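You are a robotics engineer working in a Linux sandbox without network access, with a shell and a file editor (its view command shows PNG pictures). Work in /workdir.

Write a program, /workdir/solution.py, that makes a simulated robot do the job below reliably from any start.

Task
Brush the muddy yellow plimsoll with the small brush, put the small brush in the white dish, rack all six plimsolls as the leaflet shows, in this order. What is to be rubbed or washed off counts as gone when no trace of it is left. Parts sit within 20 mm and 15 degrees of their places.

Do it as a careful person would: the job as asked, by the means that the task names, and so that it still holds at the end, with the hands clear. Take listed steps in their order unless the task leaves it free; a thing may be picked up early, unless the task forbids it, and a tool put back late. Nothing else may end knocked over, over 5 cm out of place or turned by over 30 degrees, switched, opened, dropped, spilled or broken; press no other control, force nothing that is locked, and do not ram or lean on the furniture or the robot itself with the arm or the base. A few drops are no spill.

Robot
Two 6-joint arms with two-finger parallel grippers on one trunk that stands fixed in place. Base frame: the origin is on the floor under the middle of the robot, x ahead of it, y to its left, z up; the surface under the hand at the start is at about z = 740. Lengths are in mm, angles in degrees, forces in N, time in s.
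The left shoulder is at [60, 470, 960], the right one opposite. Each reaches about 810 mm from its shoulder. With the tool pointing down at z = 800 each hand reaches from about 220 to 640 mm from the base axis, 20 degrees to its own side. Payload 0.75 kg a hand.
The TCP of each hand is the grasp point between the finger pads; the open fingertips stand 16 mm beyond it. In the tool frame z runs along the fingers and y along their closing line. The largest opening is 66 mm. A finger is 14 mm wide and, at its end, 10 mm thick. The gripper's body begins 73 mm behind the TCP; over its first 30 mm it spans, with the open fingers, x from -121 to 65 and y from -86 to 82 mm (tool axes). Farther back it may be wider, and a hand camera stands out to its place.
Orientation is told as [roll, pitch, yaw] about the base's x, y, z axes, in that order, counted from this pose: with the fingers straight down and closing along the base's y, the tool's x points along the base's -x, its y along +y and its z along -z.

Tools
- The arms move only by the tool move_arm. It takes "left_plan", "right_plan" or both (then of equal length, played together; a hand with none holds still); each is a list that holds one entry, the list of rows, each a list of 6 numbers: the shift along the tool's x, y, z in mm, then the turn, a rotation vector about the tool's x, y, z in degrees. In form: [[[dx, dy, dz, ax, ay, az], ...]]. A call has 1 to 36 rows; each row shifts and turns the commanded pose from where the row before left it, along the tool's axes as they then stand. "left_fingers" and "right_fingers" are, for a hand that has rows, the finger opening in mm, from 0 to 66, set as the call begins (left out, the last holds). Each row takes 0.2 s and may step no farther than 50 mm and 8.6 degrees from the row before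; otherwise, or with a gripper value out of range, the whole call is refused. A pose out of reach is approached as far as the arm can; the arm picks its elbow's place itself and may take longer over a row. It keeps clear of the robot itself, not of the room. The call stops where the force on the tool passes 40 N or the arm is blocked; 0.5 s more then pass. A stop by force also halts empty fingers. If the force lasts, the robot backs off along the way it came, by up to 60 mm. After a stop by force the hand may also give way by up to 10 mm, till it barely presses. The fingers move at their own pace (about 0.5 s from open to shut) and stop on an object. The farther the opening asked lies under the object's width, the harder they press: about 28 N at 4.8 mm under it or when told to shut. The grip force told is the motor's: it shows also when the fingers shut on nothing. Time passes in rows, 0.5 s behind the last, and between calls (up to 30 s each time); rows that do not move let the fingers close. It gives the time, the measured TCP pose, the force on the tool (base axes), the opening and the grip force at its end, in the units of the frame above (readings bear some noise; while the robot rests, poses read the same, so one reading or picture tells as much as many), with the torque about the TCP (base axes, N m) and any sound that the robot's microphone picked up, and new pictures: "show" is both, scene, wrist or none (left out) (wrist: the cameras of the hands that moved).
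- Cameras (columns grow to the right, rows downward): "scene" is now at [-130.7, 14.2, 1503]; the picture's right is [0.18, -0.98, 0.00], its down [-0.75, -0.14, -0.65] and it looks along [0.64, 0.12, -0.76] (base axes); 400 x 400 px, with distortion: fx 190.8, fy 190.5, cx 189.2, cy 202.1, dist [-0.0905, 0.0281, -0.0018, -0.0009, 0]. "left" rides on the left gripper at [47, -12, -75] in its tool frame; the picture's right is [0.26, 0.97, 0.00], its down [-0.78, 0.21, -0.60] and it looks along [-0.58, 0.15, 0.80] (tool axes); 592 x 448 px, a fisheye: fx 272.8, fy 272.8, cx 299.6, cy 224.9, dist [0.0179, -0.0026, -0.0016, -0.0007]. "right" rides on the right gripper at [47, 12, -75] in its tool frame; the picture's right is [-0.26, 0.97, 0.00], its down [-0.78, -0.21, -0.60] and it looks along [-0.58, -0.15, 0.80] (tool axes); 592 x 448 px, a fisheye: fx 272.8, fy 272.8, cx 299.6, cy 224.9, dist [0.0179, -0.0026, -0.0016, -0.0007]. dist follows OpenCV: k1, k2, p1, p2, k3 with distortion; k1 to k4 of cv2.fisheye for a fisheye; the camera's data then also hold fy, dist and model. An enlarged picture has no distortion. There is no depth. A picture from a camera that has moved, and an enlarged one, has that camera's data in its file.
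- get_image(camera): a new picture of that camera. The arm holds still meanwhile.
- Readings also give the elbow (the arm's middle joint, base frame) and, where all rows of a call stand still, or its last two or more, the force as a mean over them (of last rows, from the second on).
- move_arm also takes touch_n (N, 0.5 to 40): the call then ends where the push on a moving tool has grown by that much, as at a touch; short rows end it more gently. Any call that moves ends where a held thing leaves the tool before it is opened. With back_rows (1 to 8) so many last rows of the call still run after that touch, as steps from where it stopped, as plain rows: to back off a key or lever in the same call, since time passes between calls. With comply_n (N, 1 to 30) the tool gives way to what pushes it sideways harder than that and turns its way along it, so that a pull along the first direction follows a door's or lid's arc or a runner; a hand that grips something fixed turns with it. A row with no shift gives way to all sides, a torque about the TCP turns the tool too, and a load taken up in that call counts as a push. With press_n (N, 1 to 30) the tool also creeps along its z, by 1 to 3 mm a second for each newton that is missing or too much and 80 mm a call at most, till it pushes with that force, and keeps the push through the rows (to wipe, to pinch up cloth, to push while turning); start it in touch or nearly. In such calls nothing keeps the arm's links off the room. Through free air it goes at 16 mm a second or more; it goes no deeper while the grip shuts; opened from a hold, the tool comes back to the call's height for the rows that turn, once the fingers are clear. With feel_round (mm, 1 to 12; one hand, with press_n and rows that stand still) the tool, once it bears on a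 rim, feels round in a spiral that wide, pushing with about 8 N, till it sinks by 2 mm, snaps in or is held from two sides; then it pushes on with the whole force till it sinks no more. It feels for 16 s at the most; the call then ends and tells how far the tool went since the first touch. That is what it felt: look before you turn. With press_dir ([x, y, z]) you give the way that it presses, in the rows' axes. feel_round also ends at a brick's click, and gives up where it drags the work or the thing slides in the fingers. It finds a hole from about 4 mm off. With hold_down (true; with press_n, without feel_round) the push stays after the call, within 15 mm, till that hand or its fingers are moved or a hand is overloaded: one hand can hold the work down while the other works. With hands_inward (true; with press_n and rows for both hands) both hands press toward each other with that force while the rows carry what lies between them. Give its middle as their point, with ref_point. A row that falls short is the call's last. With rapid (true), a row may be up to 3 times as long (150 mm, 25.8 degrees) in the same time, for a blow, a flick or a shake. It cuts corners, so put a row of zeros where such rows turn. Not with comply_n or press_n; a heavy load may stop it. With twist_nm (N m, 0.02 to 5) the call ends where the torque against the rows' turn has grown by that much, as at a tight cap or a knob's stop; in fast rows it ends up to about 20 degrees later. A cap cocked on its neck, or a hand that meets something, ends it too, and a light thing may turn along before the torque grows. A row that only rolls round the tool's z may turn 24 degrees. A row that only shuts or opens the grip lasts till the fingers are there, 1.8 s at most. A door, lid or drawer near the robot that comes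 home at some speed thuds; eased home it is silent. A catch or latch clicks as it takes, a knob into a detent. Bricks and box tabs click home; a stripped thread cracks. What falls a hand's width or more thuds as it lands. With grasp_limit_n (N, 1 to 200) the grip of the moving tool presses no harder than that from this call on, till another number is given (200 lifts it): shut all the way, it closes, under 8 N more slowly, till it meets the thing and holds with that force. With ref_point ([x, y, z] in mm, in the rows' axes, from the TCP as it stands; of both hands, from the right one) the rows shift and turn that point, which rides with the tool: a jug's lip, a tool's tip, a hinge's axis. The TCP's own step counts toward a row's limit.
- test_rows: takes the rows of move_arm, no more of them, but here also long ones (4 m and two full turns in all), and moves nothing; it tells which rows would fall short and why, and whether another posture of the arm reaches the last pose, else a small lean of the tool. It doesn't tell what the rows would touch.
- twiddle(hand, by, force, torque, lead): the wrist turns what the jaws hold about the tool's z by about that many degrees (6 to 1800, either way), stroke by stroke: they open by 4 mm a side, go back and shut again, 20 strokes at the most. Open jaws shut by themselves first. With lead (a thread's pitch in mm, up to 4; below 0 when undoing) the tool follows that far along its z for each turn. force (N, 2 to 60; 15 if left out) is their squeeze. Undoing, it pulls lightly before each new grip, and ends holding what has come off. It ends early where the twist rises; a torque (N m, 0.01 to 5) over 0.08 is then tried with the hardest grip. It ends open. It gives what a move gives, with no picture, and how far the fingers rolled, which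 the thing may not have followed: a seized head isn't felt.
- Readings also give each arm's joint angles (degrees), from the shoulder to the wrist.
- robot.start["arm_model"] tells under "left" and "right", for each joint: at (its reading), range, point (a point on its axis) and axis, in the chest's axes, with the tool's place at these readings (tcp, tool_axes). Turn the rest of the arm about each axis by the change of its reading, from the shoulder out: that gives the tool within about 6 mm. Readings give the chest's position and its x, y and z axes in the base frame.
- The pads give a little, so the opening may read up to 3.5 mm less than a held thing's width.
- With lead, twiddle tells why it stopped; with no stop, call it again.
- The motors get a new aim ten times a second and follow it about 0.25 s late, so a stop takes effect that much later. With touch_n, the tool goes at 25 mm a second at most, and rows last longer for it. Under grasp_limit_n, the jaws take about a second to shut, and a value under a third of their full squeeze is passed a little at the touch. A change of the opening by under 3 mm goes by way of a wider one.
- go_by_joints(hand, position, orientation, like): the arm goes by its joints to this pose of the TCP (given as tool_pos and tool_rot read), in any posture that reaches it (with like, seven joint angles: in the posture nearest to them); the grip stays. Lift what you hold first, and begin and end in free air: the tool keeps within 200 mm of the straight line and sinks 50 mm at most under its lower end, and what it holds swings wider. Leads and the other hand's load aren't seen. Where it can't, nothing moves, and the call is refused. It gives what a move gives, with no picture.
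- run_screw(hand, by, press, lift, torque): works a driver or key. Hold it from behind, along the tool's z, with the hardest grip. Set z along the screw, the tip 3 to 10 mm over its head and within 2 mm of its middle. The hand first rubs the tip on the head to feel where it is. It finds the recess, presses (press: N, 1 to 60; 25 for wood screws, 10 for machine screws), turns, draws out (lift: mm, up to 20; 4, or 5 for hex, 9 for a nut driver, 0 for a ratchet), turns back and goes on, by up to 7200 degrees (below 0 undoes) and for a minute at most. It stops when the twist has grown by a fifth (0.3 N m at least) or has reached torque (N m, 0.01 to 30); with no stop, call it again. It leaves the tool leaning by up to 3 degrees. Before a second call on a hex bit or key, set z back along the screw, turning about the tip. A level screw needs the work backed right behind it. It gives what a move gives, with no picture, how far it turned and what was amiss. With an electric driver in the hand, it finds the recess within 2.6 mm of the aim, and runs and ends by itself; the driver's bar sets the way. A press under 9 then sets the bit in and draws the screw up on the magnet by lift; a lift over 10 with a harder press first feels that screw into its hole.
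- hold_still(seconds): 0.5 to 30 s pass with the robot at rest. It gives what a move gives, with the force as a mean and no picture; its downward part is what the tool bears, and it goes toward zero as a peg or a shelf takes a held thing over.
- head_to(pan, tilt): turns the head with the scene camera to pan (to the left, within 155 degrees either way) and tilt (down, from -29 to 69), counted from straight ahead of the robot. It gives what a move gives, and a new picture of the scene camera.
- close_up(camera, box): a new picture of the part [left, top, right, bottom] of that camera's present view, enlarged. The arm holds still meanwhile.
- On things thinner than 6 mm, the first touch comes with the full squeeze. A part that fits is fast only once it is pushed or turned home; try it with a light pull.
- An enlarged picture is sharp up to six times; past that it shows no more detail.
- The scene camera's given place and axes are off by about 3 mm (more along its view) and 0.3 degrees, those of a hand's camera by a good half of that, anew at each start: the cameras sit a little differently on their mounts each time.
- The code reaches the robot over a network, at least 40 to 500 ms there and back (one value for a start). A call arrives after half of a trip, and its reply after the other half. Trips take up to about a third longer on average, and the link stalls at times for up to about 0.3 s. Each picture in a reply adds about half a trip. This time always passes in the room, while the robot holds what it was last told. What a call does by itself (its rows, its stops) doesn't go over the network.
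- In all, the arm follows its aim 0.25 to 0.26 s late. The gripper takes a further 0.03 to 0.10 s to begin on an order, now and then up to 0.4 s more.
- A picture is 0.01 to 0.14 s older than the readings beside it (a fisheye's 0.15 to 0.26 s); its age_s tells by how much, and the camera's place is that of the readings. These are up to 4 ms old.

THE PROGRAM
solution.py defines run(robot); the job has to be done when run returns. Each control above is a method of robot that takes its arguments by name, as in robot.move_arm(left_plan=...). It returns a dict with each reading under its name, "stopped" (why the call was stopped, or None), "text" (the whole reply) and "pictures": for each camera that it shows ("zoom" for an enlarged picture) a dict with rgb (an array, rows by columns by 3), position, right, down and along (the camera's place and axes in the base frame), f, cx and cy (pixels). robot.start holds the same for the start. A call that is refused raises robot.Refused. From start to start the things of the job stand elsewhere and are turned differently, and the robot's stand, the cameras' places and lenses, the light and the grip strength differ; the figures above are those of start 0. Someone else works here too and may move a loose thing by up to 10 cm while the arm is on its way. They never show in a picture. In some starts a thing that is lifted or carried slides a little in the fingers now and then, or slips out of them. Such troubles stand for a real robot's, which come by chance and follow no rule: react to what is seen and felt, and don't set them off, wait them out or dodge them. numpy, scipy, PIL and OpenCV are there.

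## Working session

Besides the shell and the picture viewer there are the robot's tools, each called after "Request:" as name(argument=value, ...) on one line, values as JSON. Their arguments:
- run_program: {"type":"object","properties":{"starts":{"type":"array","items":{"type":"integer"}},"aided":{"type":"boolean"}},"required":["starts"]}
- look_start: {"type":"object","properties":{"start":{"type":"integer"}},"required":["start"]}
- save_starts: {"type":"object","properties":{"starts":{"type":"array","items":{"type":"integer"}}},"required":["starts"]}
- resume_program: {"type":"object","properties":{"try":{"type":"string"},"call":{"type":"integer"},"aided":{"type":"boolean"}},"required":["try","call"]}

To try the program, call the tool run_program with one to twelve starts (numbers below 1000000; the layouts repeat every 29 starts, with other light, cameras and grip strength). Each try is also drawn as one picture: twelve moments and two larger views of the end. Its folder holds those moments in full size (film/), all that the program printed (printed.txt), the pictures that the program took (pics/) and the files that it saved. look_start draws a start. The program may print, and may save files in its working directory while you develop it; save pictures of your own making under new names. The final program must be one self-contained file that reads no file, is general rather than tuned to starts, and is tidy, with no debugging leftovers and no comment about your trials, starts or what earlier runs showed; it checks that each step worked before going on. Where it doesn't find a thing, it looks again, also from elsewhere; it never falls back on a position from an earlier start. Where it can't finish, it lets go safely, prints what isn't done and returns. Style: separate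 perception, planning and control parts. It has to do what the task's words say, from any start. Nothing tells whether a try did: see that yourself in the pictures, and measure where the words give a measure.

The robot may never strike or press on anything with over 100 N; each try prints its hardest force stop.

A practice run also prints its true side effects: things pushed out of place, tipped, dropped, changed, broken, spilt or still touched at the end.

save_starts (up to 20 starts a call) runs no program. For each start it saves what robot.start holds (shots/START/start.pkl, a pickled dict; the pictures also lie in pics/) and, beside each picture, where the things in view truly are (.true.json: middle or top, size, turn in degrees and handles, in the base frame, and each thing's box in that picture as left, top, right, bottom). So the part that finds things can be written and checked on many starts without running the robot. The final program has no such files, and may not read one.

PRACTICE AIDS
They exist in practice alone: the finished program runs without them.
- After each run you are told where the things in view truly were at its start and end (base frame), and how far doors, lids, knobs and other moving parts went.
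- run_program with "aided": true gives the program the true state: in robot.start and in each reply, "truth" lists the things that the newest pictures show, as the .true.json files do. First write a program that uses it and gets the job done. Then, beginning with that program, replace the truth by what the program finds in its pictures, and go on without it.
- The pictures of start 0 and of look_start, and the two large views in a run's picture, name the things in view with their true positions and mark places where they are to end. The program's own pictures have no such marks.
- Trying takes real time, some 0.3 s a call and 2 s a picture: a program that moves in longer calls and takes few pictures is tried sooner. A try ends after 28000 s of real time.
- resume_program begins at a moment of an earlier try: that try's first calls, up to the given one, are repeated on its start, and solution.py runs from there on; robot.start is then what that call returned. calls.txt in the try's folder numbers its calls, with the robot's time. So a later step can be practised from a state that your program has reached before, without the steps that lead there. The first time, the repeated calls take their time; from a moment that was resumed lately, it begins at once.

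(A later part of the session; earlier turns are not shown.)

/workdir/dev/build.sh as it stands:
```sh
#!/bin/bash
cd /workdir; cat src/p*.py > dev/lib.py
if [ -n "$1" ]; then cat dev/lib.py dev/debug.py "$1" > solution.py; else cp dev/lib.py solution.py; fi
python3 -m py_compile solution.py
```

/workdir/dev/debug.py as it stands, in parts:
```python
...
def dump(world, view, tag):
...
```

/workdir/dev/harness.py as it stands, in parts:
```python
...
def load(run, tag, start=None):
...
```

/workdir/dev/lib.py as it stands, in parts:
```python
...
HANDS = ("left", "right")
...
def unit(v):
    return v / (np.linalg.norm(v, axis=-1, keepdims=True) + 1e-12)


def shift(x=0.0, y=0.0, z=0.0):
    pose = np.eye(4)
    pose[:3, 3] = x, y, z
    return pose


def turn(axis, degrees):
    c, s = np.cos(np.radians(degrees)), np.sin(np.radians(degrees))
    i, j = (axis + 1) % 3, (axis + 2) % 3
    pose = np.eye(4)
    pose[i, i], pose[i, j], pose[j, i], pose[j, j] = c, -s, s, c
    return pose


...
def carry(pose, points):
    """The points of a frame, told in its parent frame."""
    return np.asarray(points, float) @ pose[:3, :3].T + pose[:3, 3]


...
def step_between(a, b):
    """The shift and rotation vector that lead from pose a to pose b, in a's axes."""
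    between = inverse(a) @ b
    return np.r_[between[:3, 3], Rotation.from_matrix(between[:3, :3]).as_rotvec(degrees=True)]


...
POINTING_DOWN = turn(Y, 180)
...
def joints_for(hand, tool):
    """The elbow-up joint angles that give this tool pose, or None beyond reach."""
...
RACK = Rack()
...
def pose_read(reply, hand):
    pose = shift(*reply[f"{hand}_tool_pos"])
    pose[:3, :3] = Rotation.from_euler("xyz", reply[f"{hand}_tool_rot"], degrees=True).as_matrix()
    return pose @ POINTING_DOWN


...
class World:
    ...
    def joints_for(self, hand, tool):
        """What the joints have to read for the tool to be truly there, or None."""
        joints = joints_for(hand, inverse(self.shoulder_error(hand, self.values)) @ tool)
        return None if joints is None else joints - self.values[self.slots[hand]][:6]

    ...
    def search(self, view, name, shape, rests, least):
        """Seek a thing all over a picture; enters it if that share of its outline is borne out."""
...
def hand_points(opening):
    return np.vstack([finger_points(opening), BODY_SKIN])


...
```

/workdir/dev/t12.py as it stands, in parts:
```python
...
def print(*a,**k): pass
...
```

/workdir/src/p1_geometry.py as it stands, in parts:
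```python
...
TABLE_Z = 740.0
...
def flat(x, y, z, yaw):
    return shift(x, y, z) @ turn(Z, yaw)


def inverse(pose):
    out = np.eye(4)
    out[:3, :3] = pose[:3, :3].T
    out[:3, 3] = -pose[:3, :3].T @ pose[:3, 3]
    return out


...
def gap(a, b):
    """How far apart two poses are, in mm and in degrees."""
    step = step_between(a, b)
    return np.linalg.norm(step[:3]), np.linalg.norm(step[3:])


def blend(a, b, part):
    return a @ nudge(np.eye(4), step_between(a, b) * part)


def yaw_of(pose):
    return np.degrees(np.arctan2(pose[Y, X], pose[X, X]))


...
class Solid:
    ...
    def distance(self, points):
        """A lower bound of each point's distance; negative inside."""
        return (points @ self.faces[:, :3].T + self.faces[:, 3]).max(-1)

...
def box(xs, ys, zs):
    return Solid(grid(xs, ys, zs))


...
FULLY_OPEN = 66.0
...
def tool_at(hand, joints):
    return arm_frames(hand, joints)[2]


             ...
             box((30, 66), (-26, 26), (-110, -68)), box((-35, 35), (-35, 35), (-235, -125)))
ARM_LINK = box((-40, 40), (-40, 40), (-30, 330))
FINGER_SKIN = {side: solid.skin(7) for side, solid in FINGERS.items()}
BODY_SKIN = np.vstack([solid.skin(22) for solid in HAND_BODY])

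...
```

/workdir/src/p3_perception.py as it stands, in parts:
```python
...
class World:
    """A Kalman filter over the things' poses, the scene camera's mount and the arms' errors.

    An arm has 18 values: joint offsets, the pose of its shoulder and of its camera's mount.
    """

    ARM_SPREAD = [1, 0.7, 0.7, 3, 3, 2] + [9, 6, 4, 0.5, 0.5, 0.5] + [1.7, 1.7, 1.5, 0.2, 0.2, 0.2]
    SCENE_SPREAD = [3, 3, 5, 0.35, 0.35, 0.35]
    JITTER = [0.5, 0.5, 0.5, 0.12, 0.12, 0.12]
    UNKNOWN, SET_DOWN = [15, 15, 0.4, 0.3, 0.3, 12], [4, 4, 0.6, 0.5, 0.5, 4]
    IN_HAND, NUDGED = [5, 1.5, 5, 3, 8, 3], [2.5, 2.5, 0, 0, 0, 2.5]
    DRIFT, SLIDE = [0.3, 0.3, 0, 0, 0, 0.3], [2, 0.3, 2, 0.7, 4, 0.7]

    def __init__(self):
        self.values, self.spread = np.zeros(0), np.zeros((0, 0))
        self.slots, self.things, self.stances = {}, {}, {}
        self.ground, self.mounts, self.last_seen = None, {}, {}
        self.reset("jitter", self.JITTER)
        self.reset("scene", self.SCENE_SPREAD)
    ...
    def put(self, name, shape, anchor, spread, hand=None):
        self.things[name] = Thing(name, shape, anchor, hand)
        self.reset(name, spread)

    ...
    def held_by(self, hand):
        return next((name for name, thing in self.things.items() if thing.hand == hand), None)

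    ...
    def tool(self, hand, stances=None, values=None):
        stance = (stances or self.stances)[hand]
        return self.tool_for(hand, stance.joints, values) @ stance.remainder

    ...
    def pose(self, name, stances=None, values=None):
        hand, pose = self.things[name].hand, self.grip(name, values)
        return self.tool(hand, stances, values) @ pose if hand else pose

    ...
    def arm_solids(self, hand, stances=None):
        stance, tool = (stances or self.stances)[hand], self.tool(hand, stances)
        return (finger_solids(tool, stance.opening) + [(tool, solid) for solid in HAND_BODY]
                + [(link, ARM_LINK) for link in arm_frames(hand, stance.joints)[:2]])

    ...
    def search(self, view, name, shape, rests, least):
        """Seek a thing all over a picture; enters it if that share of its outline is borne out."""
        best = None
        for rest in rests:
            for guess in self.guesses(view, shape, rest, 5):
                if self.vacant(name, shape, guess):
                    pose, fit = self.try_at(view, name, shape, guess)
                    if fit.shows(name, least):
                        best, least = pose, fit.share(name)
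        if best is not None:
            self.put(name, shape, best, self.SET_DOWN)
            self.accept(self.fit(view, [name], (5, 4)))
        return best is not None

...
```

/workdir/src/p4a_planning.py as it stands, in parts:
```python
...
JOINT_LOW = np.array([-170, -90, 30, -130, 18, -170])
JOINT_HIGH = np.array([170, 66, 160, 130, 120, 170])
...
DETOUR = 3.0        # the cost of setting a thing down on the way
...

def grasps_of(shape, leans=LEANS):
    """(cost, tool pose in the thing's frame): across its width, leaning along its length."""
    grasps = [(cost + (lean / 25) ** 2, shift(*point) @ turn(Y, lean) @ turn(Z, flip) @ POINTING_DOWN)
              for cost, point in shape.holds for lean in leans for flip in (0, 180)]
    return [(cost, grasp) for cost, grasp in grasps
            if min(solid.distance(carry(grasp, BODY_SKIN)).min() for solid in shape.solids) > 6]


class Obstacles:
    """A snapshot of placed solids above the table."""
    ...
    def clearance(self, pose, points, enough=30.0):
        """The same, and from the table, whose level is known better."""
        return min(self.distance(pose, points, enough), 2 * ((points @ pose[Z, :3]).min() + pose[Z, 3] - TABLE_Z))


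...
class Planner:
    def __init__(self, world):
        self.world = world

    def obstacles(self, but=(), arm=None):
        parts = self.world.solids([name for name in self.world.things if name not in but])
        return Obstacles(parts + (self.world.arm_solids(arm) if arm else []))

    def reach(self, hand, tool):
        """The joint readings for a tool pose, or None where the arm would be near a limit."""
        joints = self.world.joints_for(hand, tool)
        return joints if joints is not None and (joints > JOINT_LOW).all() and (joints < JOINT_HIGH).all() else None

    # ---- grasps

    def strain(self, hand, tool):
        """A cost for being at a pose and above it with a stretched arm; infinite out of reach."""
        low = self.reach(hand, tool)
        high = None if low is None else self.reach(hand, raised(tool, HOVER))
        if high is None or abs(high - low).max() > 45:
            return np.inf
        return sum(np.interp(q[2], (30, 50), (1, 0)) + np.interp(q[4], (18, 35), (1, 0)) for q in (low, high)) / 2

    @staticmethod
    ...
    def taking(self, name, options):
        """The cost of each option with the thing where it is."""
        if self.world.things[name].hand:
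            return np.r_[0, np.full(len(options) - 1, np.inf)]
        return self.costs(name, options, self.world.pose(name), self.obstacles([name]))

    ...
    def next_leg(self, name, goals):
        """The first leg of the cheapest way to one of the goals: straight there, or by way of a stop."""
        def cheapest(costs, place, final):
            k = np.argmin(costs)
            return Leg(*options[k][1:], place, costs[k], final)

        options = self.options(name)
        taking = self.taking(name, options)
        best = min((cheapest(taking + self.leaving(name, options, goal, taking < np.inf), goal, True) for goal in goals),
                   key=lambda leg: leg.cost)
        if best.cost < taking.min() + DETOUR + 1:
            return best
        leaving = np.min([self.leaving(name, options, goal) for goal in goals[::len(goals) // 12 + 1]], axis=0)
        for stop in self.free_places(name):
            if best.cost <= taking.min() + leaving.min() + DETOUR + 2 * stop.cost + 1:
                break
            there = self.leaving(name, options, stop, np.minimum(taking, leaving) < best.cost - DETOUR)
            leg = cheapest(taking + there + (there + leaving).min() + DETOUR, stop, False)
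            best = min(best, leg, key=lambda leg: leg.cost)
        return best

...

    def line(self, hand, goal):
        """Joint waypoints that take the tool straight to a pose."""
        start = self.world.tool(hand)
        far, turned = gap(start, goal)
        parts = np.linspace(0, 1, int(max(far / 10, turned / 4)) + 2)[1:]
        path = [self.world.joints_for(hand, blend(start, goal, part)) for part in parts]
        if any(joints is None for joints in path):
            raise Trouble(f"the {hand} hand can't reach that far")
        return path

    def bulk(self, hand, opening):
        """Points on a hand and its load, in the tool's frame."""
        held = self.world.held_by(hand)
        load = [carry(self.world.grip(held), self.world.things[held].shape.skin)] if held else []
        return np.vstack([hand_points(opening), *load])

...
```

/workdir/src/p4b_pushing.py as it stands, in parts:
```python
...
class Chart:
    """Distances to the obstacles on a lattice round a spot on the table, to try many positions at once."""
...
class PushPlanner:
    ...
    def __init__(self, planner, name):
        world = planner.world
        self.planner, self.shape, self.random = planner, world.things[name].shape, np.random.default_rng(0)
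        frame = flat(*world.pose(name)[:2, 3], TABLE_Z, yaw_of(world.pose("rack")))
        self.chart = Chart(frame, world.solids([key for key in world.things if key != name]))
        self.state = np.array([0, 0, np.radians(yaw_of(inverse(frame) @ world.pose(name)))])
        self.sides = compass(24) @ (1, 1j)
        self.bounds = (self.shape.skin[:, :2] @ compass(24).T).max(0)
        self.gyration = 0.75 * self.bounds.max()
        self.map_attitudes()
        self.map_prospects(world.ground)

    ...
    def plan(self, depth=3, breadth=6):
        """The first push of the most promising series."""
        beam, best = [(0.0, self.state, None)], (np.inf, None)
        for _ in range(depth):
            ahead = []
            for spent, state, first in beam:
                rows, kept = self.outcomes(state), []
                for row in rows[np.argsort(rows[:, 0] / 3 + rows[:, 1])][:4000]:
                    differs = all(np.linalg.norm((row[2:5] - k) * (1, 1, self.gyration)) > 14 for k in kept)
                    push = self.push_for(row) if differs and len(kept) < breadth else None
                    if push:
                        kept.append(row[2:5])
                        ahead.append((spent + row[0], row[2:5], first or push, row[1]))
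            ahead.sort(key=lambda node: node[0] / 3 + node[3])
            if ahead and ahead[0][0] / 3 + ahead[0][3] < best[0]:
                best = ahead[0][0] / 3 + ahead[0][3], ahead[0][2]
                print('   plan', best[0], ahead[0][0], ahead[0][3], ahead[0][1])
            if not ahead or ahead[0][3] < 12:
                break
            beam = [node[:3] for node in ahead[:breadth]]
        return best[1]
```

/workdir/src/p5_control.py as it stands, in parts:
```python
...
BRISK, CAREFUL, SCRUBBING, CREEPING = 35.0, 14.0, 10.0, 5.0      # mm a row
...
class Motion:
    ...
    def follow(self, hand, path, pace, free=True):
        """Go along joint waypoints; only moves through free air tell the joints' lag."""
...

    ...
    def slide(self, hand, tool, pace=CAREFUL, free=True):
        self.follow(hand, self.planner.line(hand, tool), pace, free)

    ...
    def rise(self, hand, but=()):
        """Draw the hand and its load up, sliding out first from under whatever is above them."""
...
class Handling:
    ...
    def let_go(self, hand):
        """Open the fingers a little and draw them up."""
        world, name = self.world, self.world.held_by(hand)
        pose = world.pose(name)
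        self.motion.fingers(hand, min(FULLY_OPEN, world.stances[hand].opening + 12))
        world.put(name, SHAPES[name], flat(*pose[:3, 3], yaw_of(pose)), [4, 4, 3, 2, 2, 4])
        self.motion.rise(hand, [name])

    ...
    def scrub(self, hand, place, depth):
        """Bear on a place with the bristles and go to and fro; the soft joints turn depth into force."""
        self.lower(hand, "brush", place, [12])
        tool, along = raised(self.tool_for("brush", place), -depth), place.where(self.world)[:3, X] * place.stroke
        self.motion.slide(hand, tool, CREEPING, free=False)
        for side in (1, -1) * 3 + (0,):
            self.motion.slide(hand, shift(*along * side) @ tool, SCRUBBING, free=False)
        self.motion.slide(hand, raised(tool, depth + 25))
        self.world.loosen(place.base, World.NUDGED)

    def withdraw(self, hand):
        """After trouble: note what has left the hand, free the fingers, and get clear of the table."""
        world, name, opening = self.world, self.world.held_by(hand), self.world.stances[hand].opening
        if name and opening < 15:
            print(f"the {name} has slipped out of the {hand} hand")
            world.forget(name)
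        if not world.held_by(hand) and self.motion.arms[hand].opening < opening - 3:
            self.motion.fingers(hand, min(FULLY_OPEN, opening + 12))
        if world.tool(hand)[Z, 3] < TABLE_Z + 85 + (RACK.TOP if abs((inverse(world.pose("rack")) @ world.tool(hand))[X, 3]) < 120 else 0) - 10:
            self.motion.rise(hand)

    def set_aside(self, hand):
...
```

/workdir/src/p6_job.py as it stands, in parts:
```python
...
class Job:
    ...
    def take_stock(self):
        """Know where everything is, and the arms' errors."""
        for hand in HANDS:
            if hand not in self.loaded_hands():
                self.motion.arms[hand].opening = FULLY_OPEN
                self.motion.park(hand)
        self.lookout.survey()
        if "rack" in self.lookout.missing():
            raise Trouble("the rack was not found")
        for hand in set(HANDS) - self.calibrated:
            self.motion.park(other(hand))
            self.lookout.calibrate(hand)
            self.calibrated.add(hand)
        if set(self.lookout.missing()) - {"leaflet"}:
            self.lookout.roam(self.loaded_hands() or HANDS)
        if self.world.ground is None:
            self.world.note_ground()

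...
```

```bash
cd /workdir; cat > dev/e6.py <<'EOF'

import re
def run(robot):
    out = []
    rng = np.random.default_rng(1)
    for hand in HANDS:
        start = pose_read(robot.start, hand)
        sgn = 1 if hand == 'left' else -1
        for k in range(60):
            y = rng.uniform(-60, 330) * sgn
            rot = turn(Y, -rng.uniform(-10, 42)) @ turn(X, rng.uniform(-25, 25)) @ turn(Z, rng.uniform(-180, 180)) @ POINTING_DOWN
            if k % 3:
                z = rng.choice([760, 770, 790, 810, 830])
                poses = [shift(x, y, z) @ rot for x in np.arange(400, 150, -7.0)]
            else:
                x = rng.uniform(120, 260)
                poses = [shift(x, y, z) @ rot for z in np.arange(960, 750, -6.0)]
            if any(joints_for(hand, p) is None for p in poses): continue
            rows = [step_between(a, b).tolist() for a, b in zip([start] + poses, poses)]
            try:
                t = robot.test_rows(**{hand + '_plan': [rows]})['text']
            except robot.Refused as e:
                continue
            m = re.search(r"\(row (\d+): ([^;]*); short by ([\d.]+)", t)
            if m and 'body' in m[2] and int(m[1]) > 1:
                i = int(m[1]) - 1
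                out.append((hand, poses[i - 1], poses[i], float(m[3]), k % 3))
    pickle.dump(out, open('probe.pkl', 'wb'))
    print(len(out))
EOF
./dev/build.sh dev/e6.py
```

```text
(no output)
```

Request:
run_program(starts=[0], aided=true)

```text
start 0: the program ran to its end; ended at 45 s after 112 calls; force stops 0; side effects: none; picture: runs/020_start0/film.png
truly, at the start (base frame, mm): small brush middle [523.0, -98.0, 756.0], turned 12.0 degrees; muddy yellow plimsoll middle [358.0, 151.0, 763.0], turned -169.0 degrees; dish top [439.0, -258.0, 744.0], turned -53.0 degrees; left red plimsoll middle [359.0, -121.0, 763.0], turned 8.0 degrees; right red plimsoll middle [359.0, 399.0, 763.0], turned -173.0 degrees; right yellow plimsoll middle [365.0, 254.0, 763.0], turned 171.0 degrees; left blue plimsoll middle [334.0, 25.0, 763.0], turned 171.0 degrees; right blue plimsoll middle [394.0, 552.0, 763.0], turned 3.0 degrees; white dish middle [439.0, -258.0, 748.0], turned -53.0 degrees
truly, at the end (base frame, mm): small brush middle [523.0, -98.0, 756.0], turned 12.0 degrees; muddy yellow plimsoll middle [358.0, 151.0, 763.0], turned -169.0 degrees; dish top [439.0, -258.0, 744.0], turned -53.0 degrees; left red plimsoll middle [359.0, -121.0, 763.0], turned 8.0 degrees; right red plimsoll middle [359.0, 399.0, 763.0], turned -173.0 degrees; right yellow plimsoll middle [365.0, 254.0, 763.0], turned 171.0 degrees; left blue plimsoll middle [334.0, 25.0, 763.0], turned 171.0 degrees; right blue plimsoll middle [394.0, 552.0, 763.0], turned 3.0 degrees; white dish middle [439.0, -258.0, 748.0], turned -53.0 degrees
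91
```

```bash
cd /workdir; cat > dev/t14.py <<'EOF'
exec(open('/workdir/dev/harness.py').read())
D=pickle.load(open('/workdir/runs/020_start0/probe.pkl','rb'))
P=hand_points(66)
def depth(pose,F,T):
    p=carry(pose,P)
    return np.minimum(F-p[:,0],T-p[:,2]).max()   # >0 inside
lim=[]
for h,a,b,s,k in D:
    d=unit(a[:3,3]-b[:3,3]); lim.append(shift(*d*s)@b)
best=[]
for F in range(150,200,2):
    for T in range(730,860,2):
        e=np.array([depth(p,F,T) for p in lim])
        best.append((np.percentile(e,90)-np.percentile(e,10),F,T,np.median(e)))
best.sort();print(best[:5])
F,T=best[0][1:3]
for (h,a,b,s,k),p in zip(D,lim):
    q=carry(p,P);i=np.argmax(np.minimum(F-q[:,0],T-q[:,2]))
    print(h,k,p[:3,3],s,'depth %.0f'%depth(p,F,T),'pt',P[i],q[i],joints_for(h,p).round())
EOF
python3 dev/t14.py
```

```text
[(np.float64(10.60779817855007), 150, 812, np.float64(-18.576664118236124)), (np.float64(10.60779817855007), 152, 814, np.float64(-16.576664118236124)), (np.float64(10.60779817855007), 154, 816, np.float64(-14.576664118236124)), (np.float64(10.60779817855007), 156, 818, np.float64(-12.576664118236124)), (np.float64(10.60779817855007), 158, 820, np.float64(-10.576664118236124))]
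left 1 [277.  105.1 760. ] 10.0 depth -8 pt [  66.   26. -110.] [158.1 118.3 813. ] [ 73.  32. 117. -65.  33. 146.]
left 0 [148.5  58.2 852. ] 6.0 depth -18 pt [10. 33. 16.] [164.8  84.4 829.7] [ 83.  14. 118. -22.  30.  63.]
left 1 [271.   42.3 760. ] 4.0 depth -13 pt [  66.  -26. -110.] [157.2  43.9 824.7] [ 73.  36. 107. -56.  29. 113.]
left 2 [243. 315. 830.] 4.0 depth -23 pt [ 24.8 -56.1 -36.2] [173.3 328.7 834.9] [ 61.  -5. 154. -56.  31.  30.]
left 0 [207.3   2.7 847. ] 7.0 depth -15 pt [-121.  -26.  -66.] [ 83.1 -59.4 826.8] [ 88.  36.  89. -46.  64. -26.]
left 1 [218.  242.9 810. ] 7.0 depth 4 pt [-121.   26.  -66.] [ 99.4 168.  807.7] [ 73.  16. 129. -32.  55. -65.]
left 0 [191.5 171.2 806. ] 8.0 depth -16 pt [ 28. -58. -42.] [165.7 102.  827.2] [ 71.  23. 114. -10.  59.  82.]
left 1 [223.  233.7 810. ] 5.0 depth -20 pt [ 18.   50.4 -18.8] [170.5 232.4 831.3] [ 60.  17. 123.  -7.  56. 130.]
left 2 [256.   14.7 810. ] 3.0 depth 2 pt [-121.  -26.  -66.] [116.9  -3.  810.3] [ 77.  30. 105. -55.  32. -34.]
left 0 [158.4 273.5 865. ] 7.0 depth -21 pt [ 10. -39.  16.] [160.  244.  833.3] [ 92.   3. 139. -35.  66. 111.]
left 0 [202.5  -1.3 837. ] 3.0 depth -16 pt [ 17.6 -48.5 -13. ] [165.5 -38.3 827.6] [ 80.  48.  61. -17.  89.  58.]
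left 2 [219.  197.5 830. ] 8.0 depth -24 pt [-12.  -45.2  -8.7] [171.9 194.7 836. ] [ 65.  15. 119. -10.  57. -33.]
left 0 [172.5 264.2 842. ] 8.0 depth -22 pt [ -4. -33.  16.] [141.  281.6 834.1] [ 63.   6. 131.  -2.  60. -58.]
left 1 [260.   63.5 790. ] 7.0 depth -17 pt [ 66. -26. -82.] [166.5 104.8 826.2] [ 72.  27. 116. -56.  22.  81.]
left 2 [268.   42.4 760. ] 8.0 depth -17 pt [  32.    86.  -100.6] [167.4 108.2 823.9] [ 65.  33. 109.  -7.  15. 117.]
left 0 [241.4  88.4 802. ] 4.0 depth -13 pt [ 32. -86. -70.] [155.6  14.9 825.5] [ 78.  31. 104. -36.  54.  79.]
left 1 [208.  186.5 830. ] 4.0 depth -19 pt [ 22.6  44.8 -24.6] [169.  226.6 828.3] [ 81.   7. 140. -62.  34. 147.]
left 2 [237.  328.5 760. ] 5.0 depth -10 pt [-40. -86. -70.] [160.5 401.2 812.5] [  31.   11.  154.   52.   12. -174.]
left 0 [172.7  40.5 858. ] 6.0 depth -21 pt [ -4. -39.  16.] [151.5  67.  832.6] [ 88.  32.  90. -31.  72. -30.]
left 1 [259.  104.2 790. ] 6.0 depth -15 pt [ 32.  86. -70.] [165.5 163.9 821.7] [ 72.  26. 114. -40.  36. 135.]
left 2 [210.  223.3 830. ] 6.0 depth -20 pt [ 11.6 -46.6  -7.2] [167.  200.8 831.5] [ 63.   3. 137. -12.  34.  25.]
left 0 [163.8 -17.2 845. ] 5.0 depth -18 pt [ 10. -33.  16.] [129.7 -23.9 829.6] [77. 30. 90.  2. 50.  9.]
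left 2 [262.  172.8 810. ] 9.0 depth -16 pt [ 66.  26. -68.] [166.1 187.1 826. ] [ 76.  23. 123. -54.  51. 121.]
left 0 [190.8 -29.9 859. ] 7.0 depth -18 pt [ -4. -39.  16.] [166.1 -11.4 830.1] [ 80.  29.  91. -17.  44. -43.]
left 1 [190.  246.2 830. ] 7.0 depth -21 pt [14.  37.7  3.1] [169.8 280.9 833.2] [ 68.   7. 132. -13.  52.  86.]
left 2 [271.  316.3 760. ] 4.0 depth -13 pt [-40.   86.  -82.2] [163.4 314.8 824.7] [ 34.  12. 151.  48.   3. 111.]
left 0 [152.5 -11.5 851. ] 5.0 depth -16 pt [ 10. -39.  16.] [128.3 -39.1 828. ] [ 90.  27. 100. -41.  43.  75.]
left 1 [210.  268.1 830. ] 6.0 depth -22 pt [11.2 44.7 -1.4] [169.1 289.1 833.6] [ 67.  11. 130. -21.  60. 128.]
left 0 [209.8  18.5 853. ] 7.0 depth -18 pt [ 17.6 -48.5 -13. ] [167.5  -1.3 827.5] [ 88.  40.  81. -42.  78.  58.]
left 1 [298.   88.6 760. ] 10.0 depth -15 pt [-121.   -26.   -89.6] [161.4 101.5 827.3] [  62.   35.  100.  -13.   41. -102.]
left 2 [224.  318.9 790. ] 6.0 depth -22 pt [ 29.1 -59.1 -57.6] [172.2 262.5 832.3] [ 53.   8. 144. -19.  37.  49.]
left 0 [259.9  21.6 825. ] 9.0 depth -8 pt [ 32. -86. -70.] [148.6  51.9 820.1] [ 76.  26. 114. -83.  26.  71.]
left 2 [222.   81.5 810. ] 4.0 depth -9 pt [ 66.  26. -68.] [153.6 151.1 821.5] [ 77.  20. 128. -89.  20. 134.]
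left 0 [198.7  85.  860. ] 8.0 depth -19 pt [ 10. -39.  16.] [168.4  95.6 830.9] [ 74.  10. 122. -19.  27. -13.]
left 2 [235.  174.7 810. ] 10.0 depth -28 pt [  7.5 -54.  -34.2] [178.1 173.2 840.1] [ 65.  22. 113. -12.  56. -16.]
left 1 [229.  178.5 790. ] 4.0 depth -23 pt [ 24.8  56.1 -36.2] [173.3 191.6 832.3] [ 50.  17. 130.  33.  31.  86.]
left 2 [278.    1.8 790. ] 4.0 depth -13 pt [  66.   26. -110.] [163.2  55.2 823.1] [ 77.  36. 103. -74.  33. 137.]
left 0 [126.4  -3.8 865. ] 7.0 depth -21 pt [ -4. -39.  16.] [107.4  15.6 832.5] [ 93.  26.  97. -36.  52. -20.]
left 1 [195.    8.2 830. ] 5.0 depth -20 pt [ 14.  -37.7   3.1] [170.2 -23.4 825.9] [74. 35. 83. -1. 64. 57.]
left 0 [133.1 306.1 864. ] 6.0 depth -23 pt [10. 39. 16.] [152.5 331.7 834.9] [ 44. -26. 159.  29.  43. -26.]
left 1 [236.  173.8 810. ] 4.0 depth -27 pt [ 24.8 -56.1 -36.2] [173.7 191.7 839.5] [ 57.  12. 130.   8.  26. -26.]
left 2 [332. 229. 760.] 9.0 depth -19 pt [-121.  -26. -125.] [168.5 217.1 823.8] [ 54.  25. 127. -53.  28. -66.]
left 0 [122.8 107.5 852. ] 6.0 depth -18 pt [ 10. -39.  16.] [ 96.5  81.  829.9] [ 94.   9. 130. -49.  35.  88.]
left 1 [191.  -28.1 830. ] 8.0 depth -19 pt [ 14.  -37.7   3.1] [168.8 -61.7 828.9] [75. 38. 79. -0. 59. 62.]
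left 2 [196.   63.5 830. ] 6.0 depth -25 pt [ -6.  -40.5   9.8] [175.4 100.1 833.7] [ 70.  37.  82.   3.  80. -90.]
left 0 [138.5 -23.7 870. ] 6.0 depth -19 pt [ 10. -39.  16.] [120.8 -31.9 831.3] [ 95.  46.  64. -37.  90.  48.]
left 1 [217.   90.8 810. ] 6.0 depth -15 pt [ 24.8 -56.1 -36.2] [165.4  44.3 825.7] [ 73.  35.  91. -13.  71.  52.]
right 0 [ 124.5 -121.7  853. ] 7.0 depth -19 pt [ 10. -39.  16.] [ 141.2 -155.3  831.4] [ 76.   9. 121.   9.  45.  28.]
right 0 [ 129.2 -191.8  873. ] 3.0 depth -24 pt [-4. 39. 16.] [ 109.1 -191.2  835.7] [100.   9. 128. -40.  66.  36.]
right 1 [195.   -4.8 830. ] 5.0 depth -19 pt [14.  37.7  3.1] [168.8  25.6 826.2] [75. 33. 87. -4. 56. 57.]
right 2 [ 243.  -105.5  790. ] 4.0 depth -10 pt [ 66. -26. -68.] [ 156.5 -139.7  821.7] [ 67.  20. 130. -84.   8. 160.]
right 0 [ 206.8 -266.6  809. ] 5.0 depth -23 pt [ 22.6  44.8 -24.6] [ 172.1 -231.1  834.6] [ 52.   9. 135.   3.  45.  28.]
right 1 [264.  -37.5 760. ] 4.0 depth -13 pt [ 32.  86. -70.] [163.5 -40.7 816.6] [ 65.  33. 110.   2.  13.   7.]
right 2 [ 243.  -254.1  790. ] 4.0 depth -19 pt [-121.   26.  -66.] [ 162.2 -147.2  831.3] [ 56.  15. 131. -14.  42. -49.]
right 0 [ 144.9 -230.9  855. ] 9.0 depth -22 pt [10. 39. 16.] [ 114.5 -253.5  834. ] [ 63. -10. 147.  19.  32. -71.]
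right 1 [ 204.  -184.5  770. ] 7.0 depth -18 pt [ 66.  26. -68.] [ 138.8 -141.7  829.7] [ 67.  25. 118.  -7.  48.  74.]
right 2 [ 268.  -126.8  790. ] 8.0 depth -12 pt [-40.  86. -70.] [161.5 -86.2 820.2] [ 69.  31. 104. -26.  56. -12.]
right 1 [ 249.  -129.2  760. ] 10.0 depth -21 pt [ 66. -26. -82.] [ 170.6 -163.2  826.7] [ 64.  26. 119. -14.  25.  76.]
right 2 [ 239.  -264.9  760. ] 7.0 depth -19 pt [  3.2  86.  -70. ] [ 168.7 -319.2  826.5] [  36.   17.  142.   47.   24. -119.]
right 0 [ 181.5 -300.4  848. ] 8.0 depth -21 pt [ 10. -33.  16.] [ 165.4 -331.1  832.5] [ 80.  -2. 145. -33.  56. 127.]
right 1 [ 270.  -186.6  760. ] 10.0 depth -16 pt [-40. -86. -70.] [ 166.1 -210.9  810.1] [ 55.  21. 130. -11.  16. 171.]
right 2 [ 307.  -151.9  770. ] 5.0 depth -23 pt [-121.   26.  -66.] [ 172.8 -130.2  804.7] [ 62.  36.  99. -23.  58. -90.]
right 0 [ 233.7 -209.6  820. ] 4.0 depth 6 pt [-121.   26.  -66.] [  96.4 -184.9  805.6] [ 77.  14. 133. -51.  46. -40.]
right 1 [ 235. -322.  770.] 10.0 depth -23 pt [ 29.6 -59.6 -63.8] [ 173.3 -346.2  834. ] [ 41.  10. 146.  -3.  24.  85.]
right 2 [218.  -37.6 810. ] 7.0 depth -21 pt [ 18.   50.4 -18.8] [169.5 -18.8 832.5] [68. 35. 89.  5. 60. 16.]
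right 1 [ 201. -122.  810.] 4.0 depth -21 pt [-14.   46.7 -14.9] [ 171.  -158.2  829.8] [ 72.  25. 107.  -9.  57. -84.]
right 2 [ 217. -192.  830.] 6.0 depth -22 pt [-10.  -43.6  -2.5] [ 172.2 -193.2  828.9] [ 60.   5. 135.   3.  29. 159.]
right 0 [256.4 -65.6 785. ] 5.0 depth -14 pt [ 32. -86. -70.] [150.1 -84.7 825.8] [ 72.  34.  97. -25.  50. 143.]
right 2 [ 328.  -326.8  770. ] 5.0 depth -16 pt [-121.  -26. -125.] [ 165.6 -377.9  814.1] [ 24.  16. 153. 163.  22.  19.]
right 0 [ 163.2 -205.8  858. ] 6.0 depth -21 pt [-4. 39. 16.] [ 131.2 -193.   833.3] [ 78.   1. 132. -18.  49.  16.]
right 1 [ 200.  -140.3  810. ] 3.0 depth -17 pt [ 22.6  44.8 -24.6] [167.4 -99.  828.8] [ 70.  20. 115.  -7.  49.  63.]
right 2 [272.  -47.7 760. ] 5.0 depth -13 pt [-40.   86.  -82.2] [163.  -34.3 820.8] [ 68.  39.  92. -16.  46. -29.]
right 1 [213.  -93.6 790. ] 9.0 depth -18 pt [ 24.8  56.1 -36.2] [167.7 -56.2 830.4] [ 66.  27. 108.   5.  44.  36.]
right 2 [ 315.  -219.3  760. ] 6.0 depth -25 pt [-121.    13.  -110.2] [ 174.9 -163.3  824.8] [ 54.  24. 126. -41.  28. -59.]
right 0 [ 142.  -273.8  859. ] 7.0 depth -22 pt [ -4. -39.  16.] [ 159.  -244.2  833.9] [ 73.  -1. 136.  -7.  61. -72.]
right 1 [ 229.  -235.3  770. ] 4.0 depth -14 pt [ 32.  86. -70.] [ 164.  -156.8  824.2] [ 60.  18. 132. -16.  34.  55.]
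right 2 [207.   59.2 830. ] 10.0 depth -20 pt [ 11.6 -46.6  -7.2] [169.2  28.8 832.4] [ 73.  41.  74.   6.  56. 108.]
right 0 [255.  -52.2 831. ] 9.0 depth -14 pt [-40.  86. -70.] [161.2  19.  826.1] [ 81.  37.  91. -45.  68.  32.]
right 1 [ 295.  -237.5  770. ] 7.0 depth -15 pt [ -40.    86.  -100.6] [ 165.4 -248.7  816.7] [  53.   17.  144. -116.   15.   54.]
right 2 [ 334.  -184.4  770. ] 4.0 depth -16 pt [-121.   26. -125.] [ 166.2 -182.7  822.7] [  51.   24.  136. -144.   18.   42.]
right 1 [ 235.  -103.5  810. ] 10.0 depth -23 pt [ 24.8 -56.1 -36.2] [172.8 -79.2 834.7] [ 70.  37.  87. -12.  77. 152.]
right 0 [228.9 -81.6 831. ] 3.0 depth -20 pt [ 28.3  53.8 -46.7] [170.5 -31.9 832.3] [ 83.  33.  97. -40.  69.  86.]
right 1 [ 253.  -302.5  830. ] 7.0 depth -14 pt [-40.  86. -70.] [ 141.3 -265.2  825.9] [ 70.   8. 143. -53.  51.  14.]
right 2 [ 221.  -104.4  810. ] 10.0 depth -25 pt [ -1.3  48.8 -18.4] [175.3 -97.8 834.3] [ 66.  35.  91.   1.  73. -26.]
right 0 [170.3  27.2 850. ] 4.0 depth -17 pt [-4. 39. 16.] [133.4  28.7 829.2] [81. 46. 59. -8. 86. -6.]
right 0 [139.3 -99.1 856. ] 4.0 depth -21 pt [-4. 39. 16.] [ 113.5 -123.6  833. ] [ 86.  16. 112. -19.  54. -36.]
right 1 [ 227.  -105.4  810. ] 9.0 depth -16 pt [ 24.8  56.1 -36.2] [166.3 -72.  826.6] [ 74.  24. 111. -25.  47.  57.]
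right 2 [ 267.  -101.3  790. ] 7.0 depth -14 pt [ 32.   86.  -82.2] [164.  -42.3 822.8] [ 73.  32. 104. -36.  51.  61.]
right 1 [ 201. -327.  830.] 4.0 depth -22 pt [-12.   45.2  -8.7] [ 172.1 -364.8  832. ] [  27.   -8.  153.   30.   38. -152.]
right 2 [ 203.  -218.8  830. ] 6.0 depth -19 pt [11.6 46.6 -7.2] [ 168.6 -184.6  829.3] [ 74.  -0. 147. -57.  25.  96.]
right 1 [ 235.  -234.4  810. ] 10.0 depth -30 pt [ 18.4 -52.3 -24.6] [ 179.9 -240.1  834.7] [ 45.   6. 141.  29.  25.  92.]
```

```bash
cd /workdir; cp -r src bak/src_ctx3; python3 - <<'EOF'
import re
def sub(path, old, new, count=1):
    s = open(path).read()
    assert s.count(old) >= 1, (path, old)
    open(path, 'w').write(s.replace(old, new) if count == 0 else s.replace(old, new, count))
g='src/p1_geometry.py'; p='src/p4a_planning.py'; b='src/p4b_pushing.py'; c='src/p5_control.py'; j='src/p6_job.py'; w='src/p3_perception.py'
sub(g, '''ARM_LINK = box((-40, 40), (-40, 40), (-30, 330))
''', '''ARM_LINK = box((-40, 40), (-40, 40), (-30, 330))
STAND = box((-300, 180), (-800, 800), (0, 840))     # the robot keeps its hands out of this
''')
sub(p, '''def grasps_of(''', '''OPEN_HAND = hand_points(FULLY_OPEN)


def grasps_of(''')
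sub(p, '''        self.world = world

    def obstacles(self, but=(), arm=None):
        parts = self.world.solids([name for name in self.world.things if name not in but])
        return Obstacles(parts + (self.world.arm_solids(arm) if arm else []))

    def reach(self, hand, tool):
        """The joint readings for a tool pose, or None where the arm would be near a limit."""
        joints = self.world.joints_for(hand, tool)
        return joints if joints is not None and (joints > JOINT_LOW).all() and (joints < JOINT_HIGH).all() else None
''', '''        self.world = world
        self.setbacks = []      # (hand, tool pose) where something has gone wrong

    def solids(self, but=()):
        return self.world.solids([name for name in self.world.things if name not in but]) + [(np.eye(4), STAND)]

    def obstacles(self, but=(), arm=None):
        return Obstacles(self.solids(but) + (self.world.arm_solids(arm) if arm else []))

    def reach(self, hand, tool):
        """The joint readings for a tool pose, or None where the arm would be near a limit or its stand."""
        joints = self.world.joints_for(hand, tool)
        if joints is None or (joints < JOINT_LOW).any() or (joints > JOINT_HIGH).any():
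            return None
        if STAND.distance(tool[:3, 3]) < 200 and STAND.distance(carry(tool_at(hand, joints), OPEN_HAND)).min() < 4:
            return None
        return joints
''')
sub(p, '''        return sum(np.interp(q[2], (30, 50), (1, 0)) + np.interp(q[4], (18, 35), (1, 0)) for q in (low, high)) / 2
''', '''        stretch = sum(np.interp(q[2], (30, 50), (1, 0)) + np.interp(q[4], (18, 35), (1, 0)) for q in (low, high)) / 2
        return stretch + sum(1.5 for who, pose in self.setbacks if who == hand
                             and np.linalg.norm((pose - tool)[:2, 3]) < 25 and gap(pose, tool)[1] < 12)
''')
sub(p, '''"""A cost for being at a pose and above it with a stretched arm; infinite out of reach."""''',
       '''"""A cost for being at a pose and above it: for a stretched arm, and for setbacks there."""''')
sub(p, '''        if best.cost < taking.min() + DETOUR + 1:
            return best
''', '''        if best.cost < (np.inf if self.world.things[name].hand else taking.min() + DETOUR + 1):
            return best
''')
sub(p, '''    def line(self, hand, goal):
        """Joint waypoints that take the tool straight to a pose."""
        start = self.world.tool(hand)
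        far, turned = gap(start, goal)
        parts = np.linspace(0, 1, int(max(far / 10, turned / 4)) + 2)[1:]
        path = [self.world.joints_for(hand, blend(start, goal, part)) for part in parts]
''', '''    def line(self, hand, goals):
        """Joint waypoints that take the tool straight from pose to pose."""
        path = []
        for start, goal in zip([self.world.tool(hand), *goals], goals):
            far, turned = gap(start, goal)
            parts = np.linspace(0, 1, int(max(far / 10, turned / 4)) + 2)[1:]
            path += [self.world.joints_for(hand, blend(start, goal, part)) for part in parts]
''')
sub(b, "Chart(frame, world.solids([key for key in world.things if key != name]))", "Chart(frame, planner.solids([name]))")
sub(b, "                print('   plan', best[0], ahead[0][0], ahead[0][3], ahead[0][1])\n", "")
sub(c, "self.follow(hand, self.planner.line(hand, tool), pace, free)", "self.follow(hand, self.planner.line(hand, [tool]), pace, free)")
sub(c, '''        for side in (1, -1) * 3 + (0,):
            self.motion.slide(hand, shift(*along * side) @ tool, SCRUBBING, free=False)
''', '''        strokes = [shift(*along * side) @ tool for side in (1, -1) * 3 + (0,)]
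        self.motion.follow(hand, self.planner.line(hand, strokes), SCRUBBING, free=False)
''')
sub(c, "flat(*pose[:3, 3], yaw_of(pose)), [4, 4, 3, 2, 2, 4])", "flat(*pose[:3, 3], yaw_of(pose)), World.LET_GO)")
sub(w, "    UNKNOWN, SET_DOWN = [15, 15, 0.4, 0.3, 0.3, 12], [4, 4, 0.6, 0.5, 0.5, 4]\n",
       "    UNKNOWN, FOUND, LET_GO = [15, 15, 0.4, 0.3, 0.3, 12], [4, 4, 0.6, 0.5, 0.5, 4], [4, 4, 2, 1, 1, 4]\n")
sub(w, "self.put(name, shape, best, self.SET_DOWN)", "self.put(name, shape, best, self.FOUND)")
sub(c, '''        if world.tool(hand)[Z, 3] < TABLE_Z + 85 + (RACK.TOP if abs((inverse(world.pose("rack")) @ world.tool(hand))[X, 3]) < 120 else 0) - 10:
            self.motion.rise(hand)
''', '''        if self.planner.obstacles([world.held_by(hand)]).clearance(world.tool(hand), self.planner.bulk(hand, opening)) < 20:
            self.motion.rise(hand)
''')
sub(j, '''        for hand in HANDS:
            self.handling.withdraw(hand)
''', '''        for hand in HANDS:
            self.planner.setbacks.append((hand, self.world.tool(hand)))
            self.handling.withdraw(hand)
''')
sub(j, "for hand in set(HANDS) - self.calibrated:", "for hand in sorted(set(HANDS) - self.calibrated):")
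EOF
sed -i 's/SET_DOWN/FOUND/g' dev/harness.py dev/t10.py dev/t12.py; ./dev/build.sh dev/e0.py
export OMP_NUM_THREADS=1; (timeout 560 python3 dev/t12.py 0 1 2 4 9 11 12 13 14 15 > /tmp/a.txt &  timeout 560 python3 dev/t12.py 19 21 22 23 26 27 28 > /tmp/b.txt; wait); cat /tmp/a.txt /tmp/b.txt
```

```text
0 PUSH(brush,inf,18s) b:r1.2 x-15 b-90 n24 b:r3.7@(350,-50,0,0)[5s] b:r0.1 lrp:r4.2@(350,-75,0,-23)[6s] lrp:l0.8 rrp:l1.0 lyp:l0.2 ryp:l1.0 lbp:l1.0 rbp:l5.2@(350,0,0,-23)[8s] rbp:r2.1
1 b:r7.9@(425,-150,0,0)[18s] b:r1.4 x15 b90 n24 b:r0.4 lrp:r3.8@(350,-75,0,-45)[5s] lrp:l0.4 rrp:l0.9 lyp:l0.2 ryp:l0.9 lbp:l0.9 rbp:l5.2@(375,0,0,90)[7s] rbp:r2.1
2 b:r4.8@(325,-50,0,-180)[10s] b:l1.5[5s] x0 b149 n14 b:l3.7@(325,-50,0,-180)[5s] b:r0.0 lrp:r4.2@(350,-75,0,-23)[5s] lrp:l0.8 rrp:l1.0 lyp:l0.2 ryp:l1.0 lbp:l1.1 rbp:l5.1@(350,0,0,-23)[6s] rbp:r2.1
4 b:r13.9@(325,0,0,-180)[19s] b:l4.9[3s] x30 b149 n10 b:l9.7@(325,0,0,-180)[45s] b:r3.8 lrp:l0.8 rrp:l3.5 lyp:l0.2 ryp:l0.5 lbp:l0.9 rbp:l2.2
9 b:r4.1 x-30 b-90 n24 b:r0.3 lrp:r4.3@(325,-100,0,-45)[7s] lrp:l0.8 rrp:l0.6 lyp:l0.2 ryp:l0.5 lbp:l1.5 rbp:l2.3
11 b:r13.1@(275,-125,0,-180)[20s] b:r3.1 x-15 b-46 n14 b:r0.0 lrp:r5.3@(325,-150,0,-45)[16s] lrp:l1.5 rrp:l0.8 lyp:l0.2 ryp:l0.6 lbp:l1.8 rbp:l3.9@(275,0,0,-135)[7s] rbp:r0.5
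12 b:linf[10s] x0 b-75 n4 FAIL b:r1.6 lrp:r7.1@(325,-200,0,-68)[13s] lrp:l2.6 rrp:l0.5 lyp:l0.2 ryp:l4.4@(275,50,0,90)[8s] ryp:l1.0 lbp:r0.2 rbp:l3.8@(275,0,0,-112)[7s] rbp:r0.2
13 PUSH(brush,inf,17s) b:r2.1 x0 b46 n16 b:r0.0 lrp:l1.8 PUSH(right red plimsoll,inf,11s) PUSH(right red plimsoll,inf,10s) PUSH(right red plimsoll,6.3,11s) PUSH(right red plimsoll,inf,15s) PUSH(right red plimsoll,inf,12s) PUSH(right red plimsoll,inf,12s) PUSH(right red plimsoll,inf,12s) PUSH(right red plimsoll,inf,11s) FAIL lyp:l0.4 ryp:l0.5 lbp:l1.3 rbp:l5.3@(350,25,0,90)[10s] rbp:r2.1
14 b:r0.9 x0 b-90 n24 b:r0.0 lrp:l1.8 rrp:l0.6 lyp:l0.4 ryp:l0.9 lbp:l1.1 rbp:l5.2@(375,0,0,90)[6s] rbp:r2.1
15 b:r7.5@(325,0,0,-45)[36s] b:l1.5[7s] x-15 b-16 n24 b:l3.0@(325,0,0,-45)[7s] b:r0.0 lrp:r3.2@(300,0,0,-180)[5s] lrp:l0.2 rrp:l0.8 lyp:l0.2 ryp:l0.5 lbp:r3.5@(275,0,0,-112)[5s] lbp:l0.5 rbp:l3.6@(275,0,0,-135)[7s] rbp:r0.5
19 b:r13.4@(325,-75,0,0)[17s] b:l3.8 x15 b0 n10 b:l6.4@(325,-75,0,0)[54s] b:r0.3 lrp:r4.9@(325,-125,0,-45)[9s] lrp:l1.2 rrp:l0.7 lyp:l0.2 ryp:l0.5 lbp:l1.0 rbp:l4.1@(275,0,0,-112)[6s] rbp:r0.4
21 b:r2.6 x-30 b-90 n24 b:r0.3 lrp:r3.8@(350,-25,0,-158)[5s] lrp:l0.6 rrp:l0.6 lyp:l0.2 ryp:l0.9 lbp:l0.9 rbp:l3.2
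22 b:r4.0 x-15 b-90 n20 b:r0.0 lrp:r4.7@(350,-100,0,-23)[7s] lrp:l1.2 rrp:l0.6 lyp:l0.2 ryp:l0.5 lbp:l3.6@(300,0,0,-90)[4s] lbp:l0.5 rbp:l5.2@(375,0,0,90)[7s] rbp:r2.1
23 b:r5.4 x-40 b-46 n14 b:r0.0 lrp:r8.6@(482,-25,63,0)[11s] lrp:l2.1 rrp:l0.6 lyp:l0.7 ryp:l4.5@(300,0,0,-112)[8s] ryp:l0.8 lbp:r0.2 rbp:l3.7@(275,0,0,-135)[7s] rbp:r0.4
26 b:r7.6@(500,-150,0,-180)[27s] b:r2.2 x15 b105 n24 b:r0.0 lrp:r4.7@(350,-125,0,-45)[6s] lrp:l1.1 rrp:l2.1 lyp:l0.2 ryp:l0.5 lbp:r3.5@(300,0,0,-90)[5s] lbp:l0.5 rbp:l5.2@(350,0,0,-23)[7s] rbp:r2.1
27 b:r5.5 x-40 b-90 n24 b:r0.3 lrp:r5.1@(375,-125,0,-45)[27s] lrp:l1.2 PUSH(right red plimsoll,inf,13s) rrp:l2.1 lyp:l0.4 ryp:l0.5 lbp:l1.5 rbp:l5.1@(350,0,0,-23)[8s] rbp:r2.1
28 PUSH(brush,inf,17s) b:r2.6 x-15 b-46 n14 b:r0.1 lrp:r4.2@(350,-75,0,-23)[6s] lrp:l0.8 rrp:l0.7 lyp:l0.2 ryp:l0.5 lbp:l1.5 rbp:l9.4@(350,0,0,-23)[13s] rbp:r2.1
```

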